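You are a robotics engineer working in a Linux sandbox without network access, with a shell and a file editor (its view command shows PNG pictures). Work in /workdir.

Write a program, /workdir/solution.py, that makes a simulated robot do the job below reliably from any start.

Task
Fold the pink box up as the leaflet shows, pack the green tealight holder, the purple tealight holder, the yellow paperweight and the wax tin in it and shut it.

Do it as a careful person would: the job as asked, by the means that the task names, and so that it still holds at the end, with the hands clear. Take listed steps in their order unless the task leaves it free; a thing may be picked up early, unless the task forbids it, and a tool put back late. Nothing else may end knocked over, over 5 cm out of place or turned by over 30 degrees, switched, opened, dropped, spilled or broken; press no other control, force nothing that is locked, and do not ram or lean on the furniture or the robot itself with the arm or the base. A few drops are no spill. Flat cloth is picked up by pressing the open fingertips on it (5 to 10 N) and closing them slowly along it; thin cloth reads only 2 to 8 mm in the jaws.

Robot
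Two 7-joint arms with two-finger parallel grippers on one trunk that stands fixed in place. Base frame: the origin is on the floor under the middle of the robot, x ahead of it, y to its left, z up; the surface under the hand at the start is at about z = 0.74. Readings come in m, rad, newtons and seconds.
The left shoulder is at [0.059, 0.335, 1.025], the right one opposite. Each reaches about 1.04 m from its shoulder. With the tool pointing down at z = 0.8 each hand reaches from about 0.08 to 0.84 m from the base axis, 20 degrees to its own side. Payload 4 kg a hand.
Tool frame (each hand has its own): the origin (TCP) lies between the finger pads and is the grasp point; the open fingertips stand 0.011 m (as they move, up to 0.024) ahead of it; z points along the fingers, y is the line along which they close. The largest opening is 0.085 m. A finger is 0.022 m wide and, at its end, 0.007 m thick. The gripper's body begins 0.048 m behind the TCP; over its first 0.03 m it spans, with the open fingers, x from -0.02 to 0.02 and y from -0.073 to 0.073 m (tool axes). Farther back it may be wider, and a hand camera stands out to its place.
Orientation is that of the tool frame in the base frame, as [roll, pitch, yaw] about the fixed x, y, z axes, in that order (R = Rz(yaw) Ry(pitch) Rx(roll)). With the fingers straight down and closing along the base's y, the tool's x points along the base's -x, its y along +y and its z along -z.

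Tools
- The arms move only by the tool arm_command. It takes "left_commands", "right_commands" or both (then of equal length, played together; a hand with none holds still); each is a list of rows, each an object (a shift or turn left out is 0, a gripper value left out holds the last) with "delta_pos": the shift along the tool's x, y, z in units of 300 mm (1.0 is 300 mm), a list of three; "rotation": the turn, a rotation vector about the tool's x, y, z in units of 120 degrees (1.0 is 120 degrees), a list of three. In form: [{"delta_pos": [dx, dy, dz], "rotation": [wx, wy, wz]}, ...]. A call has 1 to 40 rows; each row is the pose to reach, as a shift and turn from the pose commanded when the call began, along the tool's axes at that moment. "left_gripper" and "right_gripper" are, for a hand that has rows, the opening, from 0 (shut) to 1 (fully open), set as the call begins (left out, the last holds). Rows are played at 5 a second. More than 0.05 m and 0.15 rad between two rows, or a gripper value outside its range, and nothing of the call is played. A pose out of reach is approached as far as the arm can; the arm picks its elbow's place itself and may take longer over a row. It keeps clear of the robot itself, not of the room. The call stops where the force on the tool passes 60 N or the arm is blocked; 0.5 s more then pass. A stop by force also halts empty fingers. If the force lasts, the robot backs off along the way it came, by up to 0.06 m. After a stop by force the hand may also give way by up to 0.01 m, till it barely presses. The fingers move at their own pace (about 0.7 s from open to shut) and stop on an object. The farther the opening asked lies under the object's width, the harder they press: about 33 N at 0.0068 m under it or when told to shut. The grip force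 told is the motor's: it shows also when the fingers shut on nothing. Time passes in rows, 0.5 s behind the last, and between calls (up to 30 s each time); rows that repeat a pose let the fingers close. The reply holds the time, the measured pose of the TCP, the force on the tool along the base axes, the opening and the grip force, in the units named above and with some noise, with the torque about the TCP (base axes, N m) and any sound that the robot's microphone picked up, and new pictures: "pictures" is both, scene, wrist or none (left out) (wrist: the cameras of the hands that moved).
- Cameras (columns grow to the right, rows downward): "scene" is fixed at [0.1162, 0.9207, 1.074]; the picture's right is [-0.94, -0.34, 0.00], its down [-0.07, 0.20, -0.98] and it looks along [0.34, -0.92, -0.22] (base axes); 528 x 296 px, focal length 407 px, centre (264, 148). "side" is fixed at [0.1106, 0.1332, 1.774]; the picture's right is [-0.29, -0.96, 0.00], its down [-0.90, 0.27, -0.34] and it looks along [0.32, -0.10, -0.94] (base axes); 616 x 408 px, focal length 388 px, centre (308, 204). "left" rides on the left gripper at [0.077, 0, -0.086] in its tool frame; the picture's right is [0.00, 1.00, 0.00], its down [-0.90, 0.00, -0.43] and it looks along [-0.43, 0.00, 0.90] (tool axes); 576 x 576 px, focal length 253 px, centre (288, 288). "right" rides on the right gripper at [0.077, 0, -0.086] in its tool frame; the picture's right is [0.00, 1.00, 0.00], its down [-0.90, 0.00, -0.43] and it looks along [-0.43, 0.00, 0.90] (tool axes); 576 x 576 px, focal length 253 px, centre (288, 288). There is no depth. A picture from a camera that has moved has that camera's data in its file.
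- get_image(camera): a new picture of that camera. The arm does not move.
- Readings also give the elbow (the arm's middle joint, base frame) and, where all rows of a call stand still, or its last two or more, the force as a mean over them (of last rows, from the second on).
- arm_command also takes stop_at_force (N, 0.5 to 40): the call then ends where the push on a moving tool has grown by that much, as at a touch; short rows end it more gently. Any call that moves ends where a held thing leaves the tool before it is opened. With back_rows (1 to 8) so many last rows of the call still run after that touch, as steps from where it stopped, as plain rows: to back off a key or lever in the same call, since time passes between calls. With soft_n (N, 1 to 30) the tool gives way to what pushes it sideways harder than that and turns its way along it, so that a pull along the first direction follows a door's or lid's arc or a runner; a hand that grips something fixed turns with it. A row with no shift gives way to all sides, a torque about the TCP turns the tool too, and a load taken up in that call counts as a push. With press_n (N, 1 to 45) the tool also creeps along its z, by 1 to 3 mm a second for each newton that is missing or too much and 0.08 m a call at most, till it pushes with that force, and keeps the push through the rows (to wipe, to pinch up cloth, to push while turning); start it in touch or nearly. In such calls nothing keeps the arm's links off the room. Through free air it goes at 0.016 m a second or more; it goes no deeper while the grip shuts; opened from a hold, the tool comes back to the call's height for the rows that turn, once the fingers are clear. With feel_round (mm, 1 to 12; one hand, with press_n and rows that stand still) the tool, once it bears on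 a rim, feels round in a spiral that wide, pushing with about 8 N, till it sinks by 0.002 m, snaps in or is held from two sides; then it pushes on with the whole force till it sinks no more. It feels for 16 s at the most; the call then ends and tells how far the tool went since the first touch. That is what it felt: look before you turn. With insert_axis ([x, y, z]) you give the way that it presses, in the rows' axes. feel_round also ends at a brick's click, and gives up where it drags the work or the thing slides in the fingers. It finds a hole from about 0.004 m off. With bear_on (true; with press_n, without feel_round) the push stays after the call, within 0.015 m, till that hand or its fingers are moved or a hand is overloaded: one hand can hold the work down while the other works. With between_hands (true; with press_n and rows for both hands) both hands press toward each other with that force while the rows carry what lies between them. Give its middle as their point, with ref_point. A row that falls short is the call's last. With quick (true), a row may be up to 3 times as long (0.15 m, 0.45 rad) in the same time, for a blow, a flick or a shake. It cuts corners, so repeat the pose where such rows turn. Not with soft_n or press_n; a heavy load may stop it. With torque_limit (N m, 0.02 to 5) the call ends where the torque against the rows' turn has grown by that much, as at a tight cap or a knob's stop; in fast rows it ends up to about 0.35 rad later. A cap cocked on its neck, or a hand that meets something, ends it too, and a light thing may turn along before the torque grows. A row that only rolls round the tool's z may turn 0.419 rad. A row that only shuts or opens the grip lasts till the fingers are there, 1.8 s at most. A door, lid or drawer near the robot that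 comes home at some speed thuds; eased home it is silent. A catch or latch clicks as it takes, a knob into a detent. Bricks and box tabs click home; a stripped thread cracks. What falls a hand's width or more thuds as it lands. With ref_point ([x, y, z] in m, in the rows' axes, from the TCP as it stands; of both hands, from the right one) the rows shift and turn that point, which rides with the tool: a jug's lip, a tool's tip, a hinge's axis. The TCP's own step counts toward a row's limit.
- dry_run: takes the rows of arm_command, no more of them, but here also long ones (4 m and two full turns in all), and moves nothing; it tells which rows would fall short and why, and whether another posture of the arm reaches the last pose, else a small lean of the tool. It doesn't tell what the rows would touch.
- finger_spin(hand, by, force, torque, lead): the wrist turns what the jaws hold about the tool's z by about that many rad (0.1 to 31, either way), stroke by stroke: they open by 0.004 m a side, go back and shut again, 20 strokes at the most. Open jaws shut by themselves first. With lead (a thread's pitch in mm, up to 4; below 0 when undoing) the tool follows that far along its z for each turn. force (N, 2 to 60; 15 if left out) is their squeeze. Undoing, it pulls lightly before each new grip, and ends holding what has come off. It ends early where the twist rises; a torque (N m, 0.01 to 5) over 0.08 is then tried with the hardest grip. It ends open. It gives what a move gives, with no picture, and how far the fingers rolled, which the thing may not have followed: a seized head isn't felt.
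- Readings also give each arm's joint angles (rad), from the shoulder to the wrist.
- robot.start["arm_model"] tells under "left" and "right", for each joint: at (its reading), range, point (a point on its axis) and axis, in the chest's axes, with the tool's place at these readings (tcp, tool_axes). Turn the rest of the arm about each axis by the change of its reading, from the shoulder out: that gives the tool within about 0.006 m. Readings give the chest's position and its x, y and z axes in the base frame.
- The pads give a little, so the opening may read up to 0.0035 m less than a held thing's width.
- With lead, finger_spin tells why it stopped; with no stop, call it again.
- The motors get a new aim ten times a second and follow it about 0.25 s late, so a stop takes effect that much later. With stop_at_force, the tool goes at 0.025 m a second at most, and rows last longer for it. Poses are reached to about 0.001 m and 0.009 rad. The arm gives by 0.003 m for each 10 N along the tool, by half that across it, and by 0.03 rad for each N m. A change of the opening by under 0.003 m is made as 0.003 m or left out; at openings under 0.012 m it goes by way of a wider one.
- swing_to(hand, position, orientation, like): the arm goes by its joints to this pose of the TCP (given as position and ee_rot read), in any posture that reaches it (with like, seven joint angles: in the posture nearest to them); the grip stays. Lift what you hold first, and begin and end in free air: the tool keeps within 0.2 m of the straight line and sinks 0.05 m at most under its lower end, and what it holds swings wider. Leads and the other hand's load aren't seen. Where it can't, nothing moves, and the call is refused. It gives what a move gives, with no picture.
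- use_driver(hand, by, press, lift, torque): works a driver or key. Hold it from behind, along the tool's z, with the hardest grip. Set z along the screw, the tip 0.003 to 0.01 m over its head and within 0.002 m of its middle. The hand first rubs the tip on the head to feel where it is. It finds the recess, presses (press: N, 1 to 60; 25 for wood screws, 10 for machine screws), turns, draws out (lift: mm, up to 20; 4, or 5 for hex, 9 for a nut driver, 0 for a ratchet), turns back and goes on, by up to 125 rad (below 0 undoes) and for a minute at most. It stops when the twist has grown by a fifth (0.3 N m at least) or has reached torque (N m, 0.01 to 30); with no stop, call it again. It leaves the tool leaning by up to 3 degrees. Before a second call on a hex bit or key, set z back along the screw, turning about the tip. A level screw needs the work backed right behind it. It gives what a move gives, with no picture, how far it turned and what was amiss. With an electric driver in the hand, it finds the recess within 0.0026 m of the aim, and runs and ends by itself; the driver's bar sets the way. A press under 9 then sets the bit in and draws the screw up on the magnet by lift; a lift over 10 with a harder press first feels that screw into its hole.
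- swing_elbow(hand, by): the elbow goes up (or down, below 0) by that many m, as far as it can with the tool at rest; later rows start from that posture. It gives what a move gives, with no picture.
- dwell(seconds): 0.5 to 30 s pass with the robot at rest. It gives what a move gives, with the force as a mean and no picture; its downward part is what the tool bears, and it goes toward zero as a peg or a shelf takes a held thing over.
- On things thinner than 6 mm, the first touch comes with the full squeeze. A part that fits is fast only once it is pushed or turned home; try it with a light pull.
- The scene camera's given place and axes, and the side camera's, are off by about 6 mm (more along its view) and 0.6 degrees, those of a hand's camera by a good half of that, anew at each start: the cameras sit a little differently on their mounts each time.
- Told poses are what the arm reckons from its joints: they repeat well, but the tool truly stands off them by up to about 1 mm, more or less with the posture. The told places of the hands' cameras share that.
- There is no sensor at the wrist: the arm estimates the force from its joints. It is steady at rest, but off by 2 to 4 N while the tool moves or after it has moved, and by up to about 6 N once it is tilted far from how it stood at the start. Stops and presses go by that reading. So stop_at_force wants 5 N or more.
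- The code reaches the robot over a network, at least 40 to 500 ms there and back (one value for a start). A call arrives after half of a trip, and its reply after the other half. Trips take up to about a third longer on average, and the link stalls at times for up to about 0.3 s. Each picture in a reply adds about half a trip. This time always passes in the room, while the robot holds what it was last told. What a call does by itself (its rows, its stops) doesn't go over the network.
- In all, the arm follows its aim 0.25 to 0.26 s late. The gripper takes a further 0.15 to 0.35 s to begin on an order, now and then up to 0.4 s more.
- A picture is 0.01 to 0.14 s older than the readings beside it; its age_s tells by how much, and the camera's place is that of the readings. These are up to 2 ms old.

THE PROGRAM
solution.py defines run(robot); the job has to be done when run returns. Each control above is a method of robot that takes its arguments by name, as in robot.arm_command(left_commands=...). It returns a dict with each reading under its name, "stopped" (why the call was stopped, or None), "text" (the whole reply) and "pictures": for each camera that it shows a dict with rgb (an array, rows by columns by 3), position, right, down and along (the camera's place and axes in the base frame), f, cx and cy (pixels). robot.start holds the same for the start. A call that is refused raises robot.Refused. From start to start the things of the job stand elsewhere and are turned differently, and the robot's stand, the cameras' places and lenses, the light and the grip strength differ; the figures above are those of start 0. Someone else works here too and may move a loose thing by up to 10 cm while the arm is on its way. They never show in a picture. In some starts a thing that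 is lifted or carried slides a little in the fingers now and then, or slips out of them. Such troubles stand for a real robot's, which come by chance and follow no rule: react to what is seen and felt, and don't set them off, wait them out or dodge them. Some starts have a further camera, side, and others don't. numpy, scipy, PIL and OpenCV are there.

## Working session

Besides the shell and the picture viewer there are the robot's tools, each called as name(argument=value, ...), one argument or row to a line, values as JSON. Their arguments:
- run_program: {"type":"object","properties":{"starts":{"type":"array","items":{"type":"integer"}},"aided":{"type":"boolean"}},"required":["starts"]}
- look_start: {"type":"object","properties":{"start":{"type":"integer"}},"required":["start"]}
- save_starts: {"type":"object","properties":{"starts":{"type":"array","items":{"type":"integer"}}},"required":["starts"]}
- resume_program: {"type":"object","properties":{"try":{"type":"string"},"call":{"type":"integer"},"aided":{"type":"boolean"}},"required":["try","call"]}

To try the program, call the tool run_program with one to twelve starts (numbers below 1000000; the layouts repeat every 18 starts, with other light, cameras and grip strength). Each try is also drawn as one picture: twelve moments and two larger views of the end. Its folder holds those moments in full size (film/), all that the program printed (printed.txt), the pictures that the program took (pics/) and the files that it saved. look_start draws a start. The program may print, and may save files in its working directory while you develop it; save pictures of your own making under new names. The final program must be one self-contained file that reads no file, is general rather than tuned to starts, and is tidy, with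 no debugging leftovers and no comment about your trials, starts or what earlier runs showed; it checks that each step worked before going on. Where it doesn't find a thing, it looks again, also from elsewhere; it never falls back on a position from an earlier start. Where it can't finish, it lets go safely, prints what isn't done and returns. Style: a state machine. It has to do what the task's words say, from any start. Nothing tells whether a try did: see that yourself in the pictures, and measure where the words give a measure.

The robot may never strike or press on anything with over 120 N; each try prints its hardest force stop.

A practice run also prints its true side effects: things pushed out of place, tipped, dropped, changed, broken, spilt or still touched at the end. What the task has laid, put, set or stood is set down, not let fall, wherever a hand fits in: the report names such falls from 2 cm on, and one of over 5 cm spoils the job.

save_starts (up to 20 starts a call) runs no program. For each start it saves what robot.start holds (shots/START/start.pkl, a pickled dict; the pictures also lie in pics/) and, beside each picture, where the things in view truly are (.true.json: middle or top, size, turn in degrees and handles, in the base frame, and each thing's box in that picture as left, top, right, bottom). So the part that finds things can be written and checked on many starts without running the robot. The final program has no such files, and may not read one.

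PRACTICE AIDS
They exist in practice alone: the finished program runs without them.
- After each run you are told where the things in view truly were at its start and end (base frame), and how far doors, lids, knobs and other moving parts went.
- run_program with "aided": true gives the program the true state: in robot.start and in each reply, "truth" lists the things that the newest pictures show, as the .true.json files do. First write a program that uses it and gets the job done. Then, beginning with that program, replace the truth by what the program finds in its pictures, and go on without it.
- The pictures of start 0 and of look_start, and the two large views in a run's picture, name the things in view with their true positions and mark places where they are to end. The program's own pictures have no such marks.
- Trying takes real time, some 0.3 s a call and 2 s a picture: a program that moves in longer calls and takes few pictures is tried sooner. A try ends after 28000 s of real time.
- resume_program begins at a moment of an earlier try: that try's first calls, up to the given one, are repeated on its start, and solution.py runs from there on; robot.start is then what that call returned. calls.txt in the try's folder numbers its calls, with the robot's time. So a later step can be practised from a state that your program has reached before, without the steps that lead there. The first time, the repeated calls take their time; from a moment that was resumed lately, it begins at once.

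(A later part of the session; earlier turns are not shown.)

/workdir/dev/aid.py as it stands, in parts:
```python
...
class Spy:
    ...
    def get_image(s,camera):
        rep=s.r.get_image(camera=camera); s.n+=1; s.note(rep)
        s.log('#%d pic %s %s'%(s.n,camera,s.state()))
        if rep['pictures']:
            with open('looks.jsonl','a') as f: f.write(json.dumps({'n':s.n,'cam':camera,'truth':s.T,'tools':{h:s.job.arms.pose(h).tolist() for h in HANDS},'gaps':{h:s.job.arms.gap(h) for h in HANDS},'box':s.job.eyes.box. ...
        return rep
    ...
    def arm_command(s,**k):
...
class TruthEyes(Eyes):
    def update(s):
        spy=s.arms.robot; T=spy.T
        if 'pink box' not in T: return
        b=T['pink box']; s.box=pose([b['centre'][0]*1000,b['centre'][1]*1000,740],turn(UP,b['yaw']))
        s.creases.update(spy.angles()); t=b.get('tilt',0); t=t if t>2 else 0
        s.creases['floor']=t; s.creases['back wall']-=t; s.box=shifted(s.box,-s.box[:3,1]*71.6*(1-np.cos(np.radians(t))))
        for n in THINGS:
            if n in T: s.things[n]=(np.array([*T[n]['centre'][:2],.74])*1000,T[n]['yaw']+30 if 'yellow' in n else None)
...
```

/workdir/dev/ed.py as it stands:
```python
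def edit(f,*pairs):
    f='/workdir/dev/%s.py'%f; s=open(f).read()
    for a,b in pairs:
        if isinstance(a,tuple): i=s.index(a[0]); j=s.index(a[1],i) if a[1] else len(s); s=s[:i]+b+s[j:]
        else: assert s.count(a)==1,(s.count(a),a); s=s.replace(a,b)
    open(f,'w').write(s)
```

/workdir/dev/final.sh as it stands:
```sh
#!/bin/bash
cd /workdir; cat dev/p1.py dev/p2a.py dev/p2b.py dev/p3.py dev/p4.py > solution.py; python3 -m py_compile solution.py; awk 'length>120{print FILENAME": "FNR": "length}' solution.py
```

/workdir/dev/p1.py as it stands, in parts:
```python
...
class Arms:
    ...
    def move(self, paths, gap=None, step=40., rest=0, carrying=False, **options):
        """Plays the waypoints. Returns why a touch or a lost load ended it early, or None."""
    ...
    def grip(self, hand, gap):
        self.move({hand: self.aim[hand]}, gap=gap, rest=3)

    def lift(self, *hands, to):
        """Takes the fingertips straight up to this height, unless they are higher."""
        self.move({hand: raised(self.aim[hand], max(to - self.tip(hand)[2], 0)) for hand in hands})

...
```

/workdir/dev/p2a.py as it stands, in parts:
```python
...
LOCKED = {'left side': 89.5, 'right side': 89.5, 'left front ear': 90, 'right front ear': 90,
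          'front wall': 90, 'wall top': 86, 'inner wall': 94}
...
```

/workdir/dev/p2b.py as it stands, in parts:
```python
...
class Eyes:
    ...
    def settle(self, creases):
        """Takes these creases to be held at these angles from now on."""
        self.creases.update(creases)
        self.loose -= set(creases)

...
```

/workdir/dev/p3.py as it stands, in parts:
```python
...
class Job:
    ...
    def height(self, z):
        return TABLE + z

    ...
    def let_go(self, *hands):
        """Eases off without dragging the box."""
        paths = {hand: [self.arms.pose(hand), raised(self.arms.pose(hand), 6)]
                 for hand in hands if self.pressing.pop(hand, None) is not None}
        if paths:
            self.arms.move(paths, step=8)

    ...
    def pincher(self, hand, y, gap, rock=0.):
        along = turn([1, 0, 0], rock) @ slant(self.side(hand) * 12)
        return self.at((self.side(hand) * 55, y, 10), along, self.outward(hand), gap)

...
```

```bash
cd /workdir; for d in runs/049_* runs/055_* runs/054* runs/053*; do echo -n "$d: "; grep -o "top=[0-9]* in=[0-9]*" $d/log.txt | uniq -c | tail -6 | awk '{printf "%s x %s %s; ", $1,$2,$3}'; echo; done; ls runs/056_start42
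```

```text
runs/049_start10: 4 x top=87 in=92; 2 x top=88 in=92; 6 x top=89 in=91; 100 x top=88 in=91; 5 x top=88 in=92; 10 x top=87 in=92; 
runs/049_start11: 3 x top=90 in=90; 47 x top=90 in=89; 49 x top=90 in=90; 1 x top=90 in=89; 5 x top=91 in=89; 24 x top=91 in=88; 
runs/049_start5: 2 x top=90 in=91; 40 x top=88 in=91; 70 x top=88 in=92; 7 x top=88 in=91; 6 x top=90 in=90; 114 x top=89 in=90; 
runs/049_start8: 108 x top=87 in=92; 1 x top=87 in=93; 1 x top=88 in=92; 7 x top=89 in=91; 6 x top=90 in=90; 114 x top=89 in=90; 
runs/049_start9: 7 x top=88 in=92; 1 x top=89 in=91; 5 x top=90 in=91; 89 x top=88 in=91; 6 x top=89 in=91; 24 x top=88 in=91; 
runs/055_start0: 1 x top=61 in=119; 1 x top=92 in=89; 1 x top=91 in=89; 93 x top=90 in=89; 135 x top=90 in=90; 9 x top=89 in=90; 
runs/055_start1: 2 x top=87 in=93; 34 x top=86 in=93; 2 x top=86 in=94; 224 x top=85 in=94; 4 x top=85 in=95; 10 x top=84 in=95; 
runs/055_start15: 2 x top=58 in=121; 1 x top=59 in=120; 1 x top=62 in=118; 2 x top=87 in=93; 33 x top=86 in=93; 303 x top=85 in=94; 
runs/055_start4: 1 x top=89 in=91; 39 x top=87 in=92; 11 x top=87 in=93; 188 x top=86 in=93; 1 x top=86 in=94; 9 x top=85 in=94; 
runs/054_start5: 159 x top=87 in=92; 
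runs/053_start5: 17 x top=88 in=91; 2 x top=88 in=92; 112 x top=87 in=92; 
calls.txt
film
film.png
pics
printed.txt
solution.py
```

View /workdir/runs/056_start42/film.png

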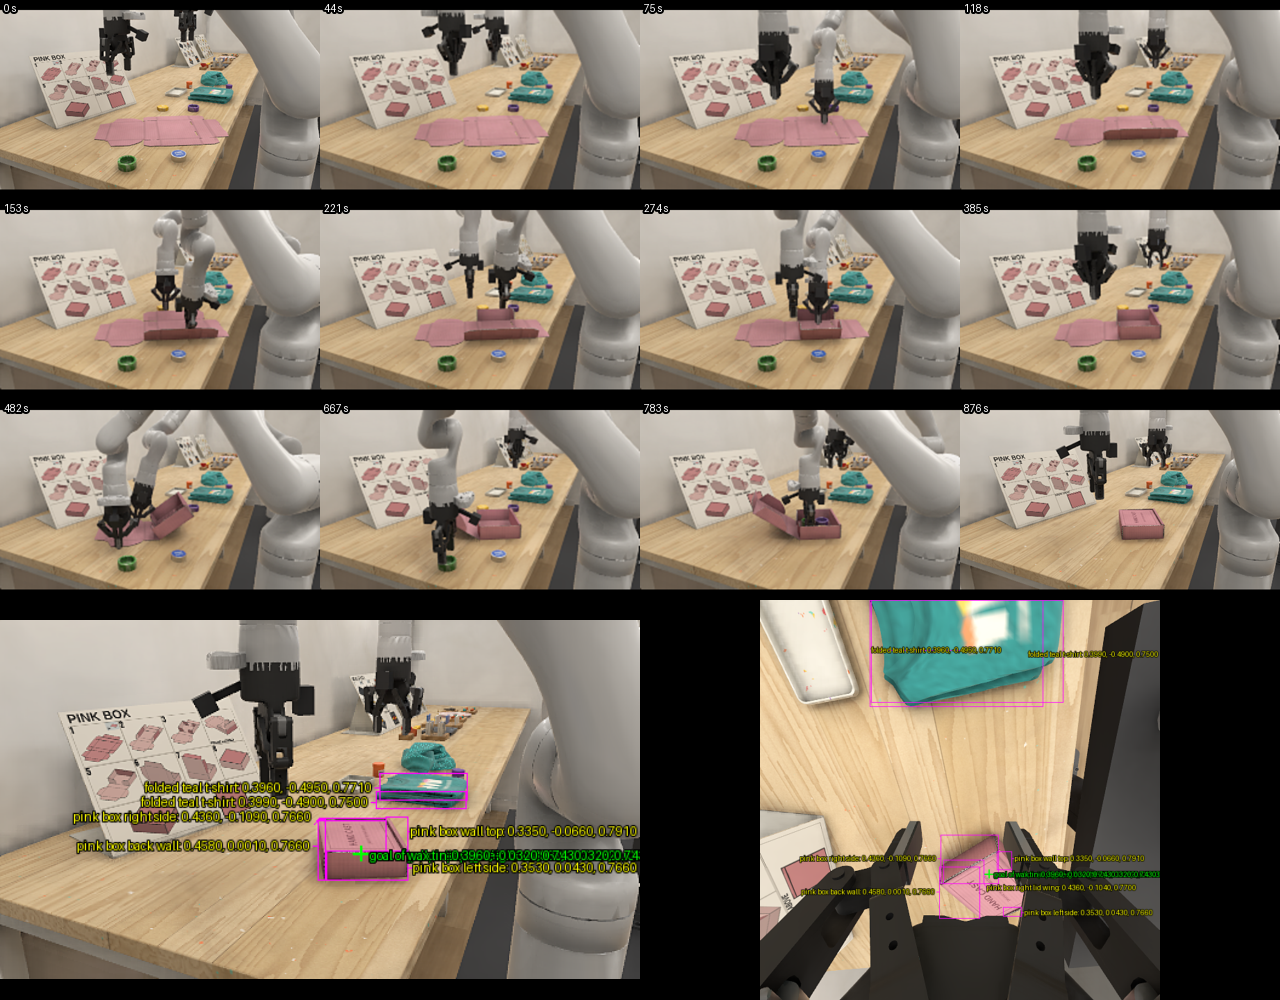

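```bash
cd /workdir && sed -n 1,4p runs/056_start42/calls.txt | cut -c1-200; echo ...; sed -n 165,215p runs/056_start42/calls.txt | cut -c1-170; cat dev/rs.sh dev/mk.sh
```

```text
1 7.6 s swing_to
2 15.6 s swing_to
3 22.8 s swing_to
4 30.0 s swing_to
...
165 351.5 s arm_command
166 352.9 s arm_command
167 354.8 s arm_command
168 356.2 s arm_command
169 358.0 s arm_command
170 360.2 s arm_command
171 361.9 s arm_command
172 363.1 s arm_command
173 364.7 s arm_command
174 366.2 s arm_command
175 367.6 s arm_command
176 369.8 s arm_command
177 371.5 s arm_command
178 372.4 s arm_command
179 373.2 s arm_command
180 375.2 s arm_command
181 376.6 s arm_command
182 377.9 s arm_command
183 379.3 s arm_command
184 380.7 s arm_command
185 381.7 s arm_command
186 384.6 s arm_command
187 391.1 s swing_to
188 394.5 s swing_to
189 396.3 s arm_command
190 396.4 s get_image
191 396.5 s get_image
192 398.7 s arm_command
193 401.2 s arm_command
194 405.4 s arm_command
195 406.6 s arm_command
196 406.7 s get_image
197 408.1 s arm_command
198 409.1 s arm_command
199 411.3 s arm_command
200 412.9 s arm_command
201 419.3 s swing_to
202 422.3 s arm_command
203 422.4 s get_image
204 423.7 s arm_command
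205 424.9 s arm_command
206 433.6 s arm_command
207 435.8 s arm_command
208 441.5 s arm_command
209 442.3 s arm_command
210 443.1 s arm_command
211 443.2 s get_image
212 447.6 s arm_command
213 448.9 s arm_command
214 453.5 s arm_command
215 457.0 s arm_command
#!/bin/bash
# rs.sh run first last [extra args]: build a resume solution
m=$(grep -h -o "{'left'.*}" /workdir/runs/$1/log.txt | head -1); s=${1##*start}
/workdir/dev/mk.sh "dev_run(robot,$2,$3,MODEL,mounts=$m$4)" $((s%18))
#!/bin/bash
# usage: mk.sh 'python body of run' [start for arm_model]
cd /workdir
{ cat dev/p1.py dev/p2a.py; [ -f dev/p2b.py ] && cat dev/p2b.py; cat dev/p3.py; sed 's/^def run(/def final_run(/' dev/p4.py; cat dev/aid.py
python3 -c "
import pickle; print('MODEL=',pickle.load(open('shots/${2:-7}/start.pkl','rb'))['arm_model'])"
echo "def run(robot):"; echo "$1" | sed 's/^/    /'; } > solution.py
python3 -m py_compile solution.py
```

```bash
cd /workdir && for d in runs/055_start1 runs/055_start0; do echo $d; awk '/seat_tabs/{f=1} /== 5 done/{f=0} f' $d/log.txt | grep -v "V " | sed 's/ q\[[^]]*\]//g; s/<g:.*run:[0-9]*//; s/Ls=.*fw=/fw=/; s/\[0\.[0-9]*, .*//' | paste -sd' ' | sed 's/ #/\n#/g' | tr -s ' ' | cut -c1-190 | tail -19; done
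```

```text
runs/055_start1
#165 t=385 circle:392<travel:380<approach:893 | r8 [ 54.1 -52.5 101.8] F[2 1 0] g62.3 fw=86 top=12 in=122 
#166 pic right fw=86 top=12 in=122 
#167 t=387 approach:896<seat_tabs:1193<lock_front:1184 | r1 [ 54.4 -52.6 101.8] F[ 2 1 -1] g62.3 fw=86 top=12 in=122 
#168 t=389 seat_tabs:1194<lock_front:1184<g:1689 | r5 [ 54. -52.6 11.3] F[1 0 0] g62.3 fw=86 top=12 in=122 
#169 t=390 seat_tabs:1196<lock_front:1184<g:1689 | r4 [ 54.1 -54.4 11. ] F[ 0 0 -2] g44.5 fw=86 top=12 in=122 
#170 t=392 seat_tabs:1196<lock_front:1184<g:1689 | r4 [ 54.6 -59.6 11.3] F[ 0 2 -1] g32.5 fw=90 top=8 in=137 bw=-1 
#171 t=394 seat_tabs:1196<lock_front:1184<g:1689 | r4 [ 53.9 -64.7 11.1] F[1 1 0] g24.3 fw=91 top=23 in=135 bw=-1 
#172 t=396 seat_tabs:1198<lock_front:1184<g:1689 | l6 [-32.8 -66.1 72.1] F[ 1 0 -1] g0.0 fw=90 top=34 in=130 
#173 t=398 seat_tabs:1200<lock_front:1184<g:1689 | r8 [ 54.7 -66.3 10.9] F[ 1 0 -2] g9.1 fw=91 top=58 in=121 
#174 t=399 seat_tabs:1205<lock_front:1184<g:1689 | r1 [ 54.1 -67. 10.6] F[ 1 1 -1] g9.1 fw=91 top=58 in=121 
#175 t=400 bear:903<seat_tabs:1207<lock_front:1184 | l1 [-32. -66.3 62.5] F[-1 0 3] g0.0 fw=91 top=58 in=121 
#176 t=402 bear:905<seat_tabs:1207<lock_front:1184 | l7 [-31.6 -66.8 55.6] F[ 2 2 27] g0.0 fw=90 top=59 in=120 
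#177 t=404 bear:910<seat_tabs:1207<lock_front:1184 | l4 [-31.3 -66.7 54.7] F[ 3 1 45] g0.0 fw=90 top=61 in=119 
#178 t=406 grip:323<seat_tabs:1210<lock_front:1184 | r4 [ 53.7 -68. 7.8] F[ 0 -2 0] g9.7 fw=90 top=87 in=93 bw=-1 ! heard: click, click
#179 t=408 let_go:921<seat_tabs:1211<lock_front:1184 | l5 [-31.1 -66.2 57.8] F[0 3 1] g0.0 fw=90 top=87 in=93 
#180 t=410 seat_tabs:1215<lock_front:1184<g:1689 | r4 [ 53.8 -65.2 11.3] F[ 1 -1 -1] g40.5 fw=89 top=86 in=93 
#181 t=411 lift:327<seat_tabs:1216<lock_front:1184 | r2 [ 55.2 -66.1 90.1] F[ 1 0 -3] g40.5 fw=89 top=86 in=93 
#182 t=412 lift:327<retreat:930<lock_front:1185 | l2 [-31.8 -66.1 100.3] F[-1 -1 0] g0.0 | r2 [ 54.6 -65. 99.9] F[ 0 -1 -2] g40.5 fw=89 top=86 in=93 
#183 t=416 go_home:335<retreat:931<lock_front:1185 | l14 [-242.2 116.4 190.7] F[-1 -1 0] g0.0 | r14 [266.1 -37.5 192.9] F[ 0 0 -1] g40.5 fw=89 top=86 in=93 
runs/055_start0
#159 t=355 circle:392<travel:380<approach:893 | r12 [-55.6 -52.7 100.4] F[ 0 1 -1] g62.6 fw=86 top=10 in=126 
#160 pic right fw=86 top=10 in=126 
#161 t=357 approach:896<seat_tabs:1193<lock_front:1184 | r1 [-55.8 -52.4 100.6] F[ 1 2 -1] g62.6 fw=86 top=10 in=126 
#162 t=359 seat_tabs:1194<lock_front:1184<g:1689 | r5 [-55.3 -52.7 10.7] F[-1 2 -1] g62.6 fw=86 top=10 in=126 
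#163 t=360 seat_tabs:1196<lock_front:1184<g:1689 | r4 [-55.8 -54.5 9.6] F[-1 2 1] g44.5 fw=87 top=10 in=126 
#164 t=361 seat_tabs:1196<lock_front:1184<g:1689 | r4 [-55. -59.5 9.3] F[-2 0 -1] g32.0 fw=90 top=7 in=138 
#165 t=363 seat_tabs:1196<lock_front:1184<g:1689 | r4 [-56.3 -64.6 10.5] F[-2 2 -1] g25.5 fw=91 top=18 in=137 bw=-2 
#166 t=365 seat_tabs:1198<lock_front:1184<g:1689 | l6 [ 31.4 -66.4 71.1] F[-1 -1 1] g0.0 fw=91 top=31 in=132 bw=-1 
#167 t=368 seat_tabs:1200<lock_front:1184<g:1689 | r8 [-55.5 -66.1 9.3] F[0 2 1] g9.2 fw=91 top=58 in=122 
#168 t=368 seat_tabs:1205<lock_front:1184<g:1689 | r1 [-55.2 -67.4 9.2] F[0 1 1] g9.2 fw=91 top=58 in=121 
#169 t=369 bear:903<seat_tabs:1207<lock_front:1184 | l1 [ 31. -66.8 62. ] F[-2 -1 2] g0.0 fw=91 top=58 in=121 
#170 t=371 bear:905<seat_tabs:1207<lock_front:1184 | l8 [ 30.5 -66.3 54.9] F[-3 -3 29] g0.0 fw=90 top=60 in=120 
#171 t=373 bear:910<seat_tabs:1207<lock_front:1184 | l4 [ 30.4 -66.2 54.5] F[-4 -2 46] g0.0 fw=90 top=61 in=119 
#172 t=375 grip:323<seat_tabs:1210<lock_front:1184 | r4 [-54.5 -68.1 11.8] F[ 1 -2 1] g9.9 fw=90 top=92 in=89 ! heard: click, click
#173 t=376 let_go:921<seat_tabs:1211<lock_front:1184 | l6 [ 30. -65.5 57.7] F[-1 -1 2] g0.0 fw=90 top=91 in=89 
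#174 t=378 seat_tabs:1215<lock_front:1184<g:1689 | r4 [-55.8 -65.4 9.5] F[ 2 1 -2] g39.4 fw=89 top=90 in=89 
#175 t=379 lift:327<seat_tabs:1216<lock_front:1184 | r3 [-55.5 -65.6 89.5] F[ 1 2 -1] g39.4 fw=89 top=90 in=89 
#176 t=380 lift:327<retreat:930<lock_front:1185 | l2 [ 30.2 -65.8 100. ] F[ 0 -1 1] g0.0 | r2 [-55.6 -65.4 100.4] F[ 0 1 -1] g39.4 fw=89 top=90 in=89 
#177 t=383 go_home:335<retreat:931<lock_front:1185 | l8 [283.8 38.8 190. ] F[-1 -1 1] g0.0 | r8 [-228. 174.9 192.5] F[ 0 3 -1] g39.4 fw=89 top=90 in=89 
```

```bash
cd /workdir && cat > solution.py <<'E'
import numpy as np
def run(robot):
    T={}
    def show(tag,rep):
        for cam in ('left','right','scene'):
            t=robot.get_image(camera=cam).get('truth',[]); t=t['things'] if isinstance(t,dict) else t
            T.update({x['name']:x for x in t})
        print(tag,{n[9:]:t['now'] for n,t in T.items() if 'now' in t and ('wall' in n)},[(np.round(rep[h+'_force']),rep[h+'_opening'],np.round(rep[h+'_position'],4)) for h in ('left','right')],[l for l in rep['text'].split('\n') if 'heard' in l])
    s=robot.start; show('start',s)
    h='left' if s['left_opening']>s['right_opening'] else 'right'
    for g in (14,25):
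        r=robot.arm_command(**{h+'_commands':[{'delta_pos':[0,0,0]}]*4,h+'_gripper':g/85.3}); show(g,r)
E
```

```text
(no output)
```

resume_program(
  try="056_start42",
  call=181,
  aided=true,
)

```text
start 42: the program ran to its end; ended at 382 s after 11 calls; force stops 0; side effects: post box roll is still touched; picture: runs/057_start42/film.png
truly, at the start (base frame, m): pink box middle [0.405, -0.029, 0.741], turned -61.0 degrees; green tealight holder middle [0.435, 0.271, 0.751], turned -18.0 degrees; pink box inside top [0.407, -0.028, 0.743], turned -61.0 degrees; purple tealight holder middle [0.412, -0.259, 0.751], turned -124.0 degrees; yellow paperweight middle [0.544, -0.21, 0.749], turned -105.0 degrees; wax tin middle [0.321, 0.171, 0.749], turned 40.0 degrees; pink box left lid wing middle [0.523, 0.152, 0.741], turned to 0.0 degrees (shut 90.0, open 0.0); pink box left back ear middle [0.435, 0.115, 0.741], turned to 0.0 degrees (shut 90.0, open 0.0); pink box lid middle [0.569, 0.062, 0.741], turned to -0.0 degrees (shut 90.0, open 0.0); pink box lid flap middle [0.644, 0.104, 0.741], turned to 0.0 degrees (shut 90.0, open 0.0); pink box back wall middle [0.489, 0.018, 0.741], turned to -0.0 degrees (shut 90.0, open 0.0); pink box left side middle [0.351, 0.069, 0.741], turned to 0.0 degrees (shut 90.0, open 0.0); pink box right lid wing middle [0.62, -0.024, 0.741], turned to 0.0 degrees (shut 90.0, open 0.0); pink box right front ear middle [0.374, -0.173, 0.741], turned to -0.0 degrees (shut 90.0, open 0.0); pink box right side middle [0.459, -0.126, 0.741], turned to 0.0 degrees (shut 90.0, open 0.0); pink box right back ear middle [0.543, -0.079, 0.741], turned to 0.0 degrees (shut 90.0, open 0.0)
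truly, at the end (base frame, m): pink box middle [0.403, -0.027, 0.743], turned -61.0 degrees; green tealight holder middle [0.435, 0.271, 0.751], turned -18.0 degrees; pink box inside top [0.404, -0.026, 0.745], turned -61.0 degrees; purple tealight holder middle [0.412, -0.259, 0.751], turned -124.0 degrees; yellow paperweight middle [0.544, -0.21, 0.749], turned -105.0 degrees; wax tin middle [0.321, 0.171, 0.749], turned 40.0 degrees; pink box right front ear middle [0.37, -0.111, 0.766], turned to 89.6 degrees (shut 90.0, open 0.0); pink box wall top middle [0.342, -0.061, 0.79], turned to 90.2 degrees (shut 90.0, open 0.0); pink box left front ear middle [0.314, -0.01, 0.766], turned to 89.6 degrees (shut 90.0, open 0.0); pink box inner wall middle [0.345, -0.059, 0.766], turned to 90.3 degrees (shut 90.0, open 0.0); pink box front wall middle [0.339, -0.062, 0.766], turned to 89.9 degrees (shut 90.0, open 0.0); pink box right side middle [0.444, -0.103, 0.768], turned to 89.2 degrees (shut 90.0, open 0.0); pink box left side middle [0.36, 0.049, 0.768], turned to 89.2 degrees (shut 90.0, open 0.0); pink box right back ear middle [0.492, -0.045, 0.77], turned to 85.7 degrees (shut 90.0, open 0.0); pink box left back ear middle [0.434, 0.059, 0.77], turned to 86.3 degrees (shut 90.0, open 0.0); pink box back wall middle [0.487, 0.02, 0.746], turned to -0.9 degrees (shut 90.0, open 0.0)
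truly, parts that move: pink box left lid wing turns from 90 (shut) to 0 (open) degrees: 0 at the start, 0 to 0 on the way, 0 at the end; pink box left back ear turns from 90 (shut) to 0 (open) degrees: 0 at the start, -3.6 to 161 on the way, 86.3 at the end; pink box lid turns from 90 (shut) to 0 (open) degrees: -0 at the start, -0.1 to -0 on the way, -0.1 at the end; pink box lid flap turns from 90 (shut) to 0 (open) degrees: 0 at the start, 0 to 0 on the way, 0 at the end; pink box back wall turns from 90 (shut) to 0 (open) degrees: -0 at the start, -1.8 to 2 on the way, -0.9 at the end; pink box left side turns from 90 (shut) to 0 (open) degrees: 0 at the start, 0 to 136.5 on the way, 89.2 at the end; pink box right lid wing turns from 90 (shut) to 0 (open) degrees: 0 at the start, 0 to 0 on the way, 0 at the end; pink box right front ear turns from 90 (shut) to 0 (open) degrees: -0 at the start, -1.3 to 162.7 on the way, 89.6 at the end
start {'wall top': 80.6, 'inner wall': 99.8, 'front wall': 90.1, 'back wall': -0.7} [(array([ 4., -3., 43.]), 0.0, array([ 0.3251, -0.0242,  0.816 ])), (array([-0.,  0., -0.]), 0.0091, array([ 0.3722, -0.111 ,  0.7732]))] ['heard: click, click']
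14 {'wall top': 89.8, 'inner wall': 90.7, 'front wall': 90.0, 'back wall': -0.9} [(array([ 3., -4., 41.]), 0.0, array([ 0.3245, -0.0246,  0.815 ])), (array([-0.,  0.,  0.]), 0.0137, array([ 0.3718, -0.111 ,  0.7737]))] []
25 {'wall top': 90.2, 'inner wall': 90.3, 'front wall': 89.9, 'back wall': -0.9} [(array([ 3., -4., 41.]), 0.0, array([ 0.3243, -0.0244,  0.8149])), (array([-0.,  0.,  0.]), 0.0243, array([ 0.3716, -0.1111,  0.7738]))] []
```

```bash
cd /workdir && python3 - <<'E'
import sys; sys.path.insert(0,'dev')
from ed import edit
edit('p3',("""                        arms.grip(hand, gap)
                self.let_go(presser)
            if arms.clicks:
                self.eyes.settle(LOCKED)
                self.bent = []
                arms.move({hand: self.pincher(hand, -65, 40)}, gap=40, rest=3)
                arms.lift(hand, to=self.height(90))
                return
            arms.move(""","""                        arms.grip(hand, gap)
            if arms.clicks:
                self.eyes.settle(LOCKED)
                self.bent = []
                arms.grip(hand, 18)     # frees the inner wall, so that the press takes it all the way down
                self.let_go(presser)
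                arms.move({hand: self.pincher(hand, -65, 40)}, gap=40, rest=3)
                arms.lift(hand, to=self.height(90))
                return
            self.let_go(presser)
            arms.move("""))
edit('p2a',("'wall top': 86, 'inner wall': 94}","'wall top': 89, 'inner wall': 91}"))
E
dev/final.sh; mkdir -p dev/bak14 && cp dev/p*.py solution.py dev/bak14/; sed -n '/def seat_tabs/,/def draw_nearer/p' solution.py
```

```text
    def seat_tabs(self, hand):
        """Pinches the double wall and rocks it till the tabs have slid over the floor into their slots."""
        arms = self.arms
        arms.choose(lambda: [{hand: [self.pincher(hand, y, 0) for y in (-52, -66)],
                              other(hand): [self.presser(other(hand))]}], hands=[hand])
        self.let_go(hand)
        self.approach(hand, lambda: self.pincher(hand, -52, 62), 62, 100)
        arms.move({hand: self.pincher(hand, -52, 62)}, step=20)
        for y, gap in ((-54, 44), (-59, 30), (-64, 18)):
            arms.move({hand: self.pincher(hand, y, gap)}, gap=gap, step=4, rest=2)
        presser, top = other(hand), self.presser(other(hand))
        arms.move({presser: [raised(arms.aim[presser], 40), raised(top, 15)]}, step=15)
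        for force in (48, 48, 51, 51, 54, 54):
            arms.move({hand: self.pincher(hand, -66, 15)}, gap=0, rest=7)
            for rock in (6, 11, -5):
                rocked = self.pincher(hand, -66, 15, rock)
                if arms.gap(hand) > 12 and arms.margin({hand: [rocked]}) > -5:
                    arms.move({hand: rocked}, rest=2)
            arms.move({hand: self.pincher(hand, -67, 11)})
            if arms.gap(hand) < 12:
                self.bear(presser, top, force)
                for gap in (9, 14, 9):
                    if not arms.clicks:
                        arms.grip(hand, gap)
            if arms.clicks:
                self.eyes.settle(LOCKED)
                self.bent = []
                arms.grip(hand, 18)     # frees the inner wall, so that the press takes it all the way down
                self.let_go(presser)
                arms.move({hand: self.pincher(hand, -65, 40)}, gap=40, rest=3)
                arms.lift(hand, to=self.height(90))
                return
            self.let_go(presser)
            arms.move({hand: self.pincher(hand, -65, 25)}, gap=25, rest=3)
        arms.move({hand: self.pincher(hand, -52, 62)}, gap=62, rest=3)
        raise Trouble('the tabs do not click into their slots')

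    def draw_nearer(self):
```

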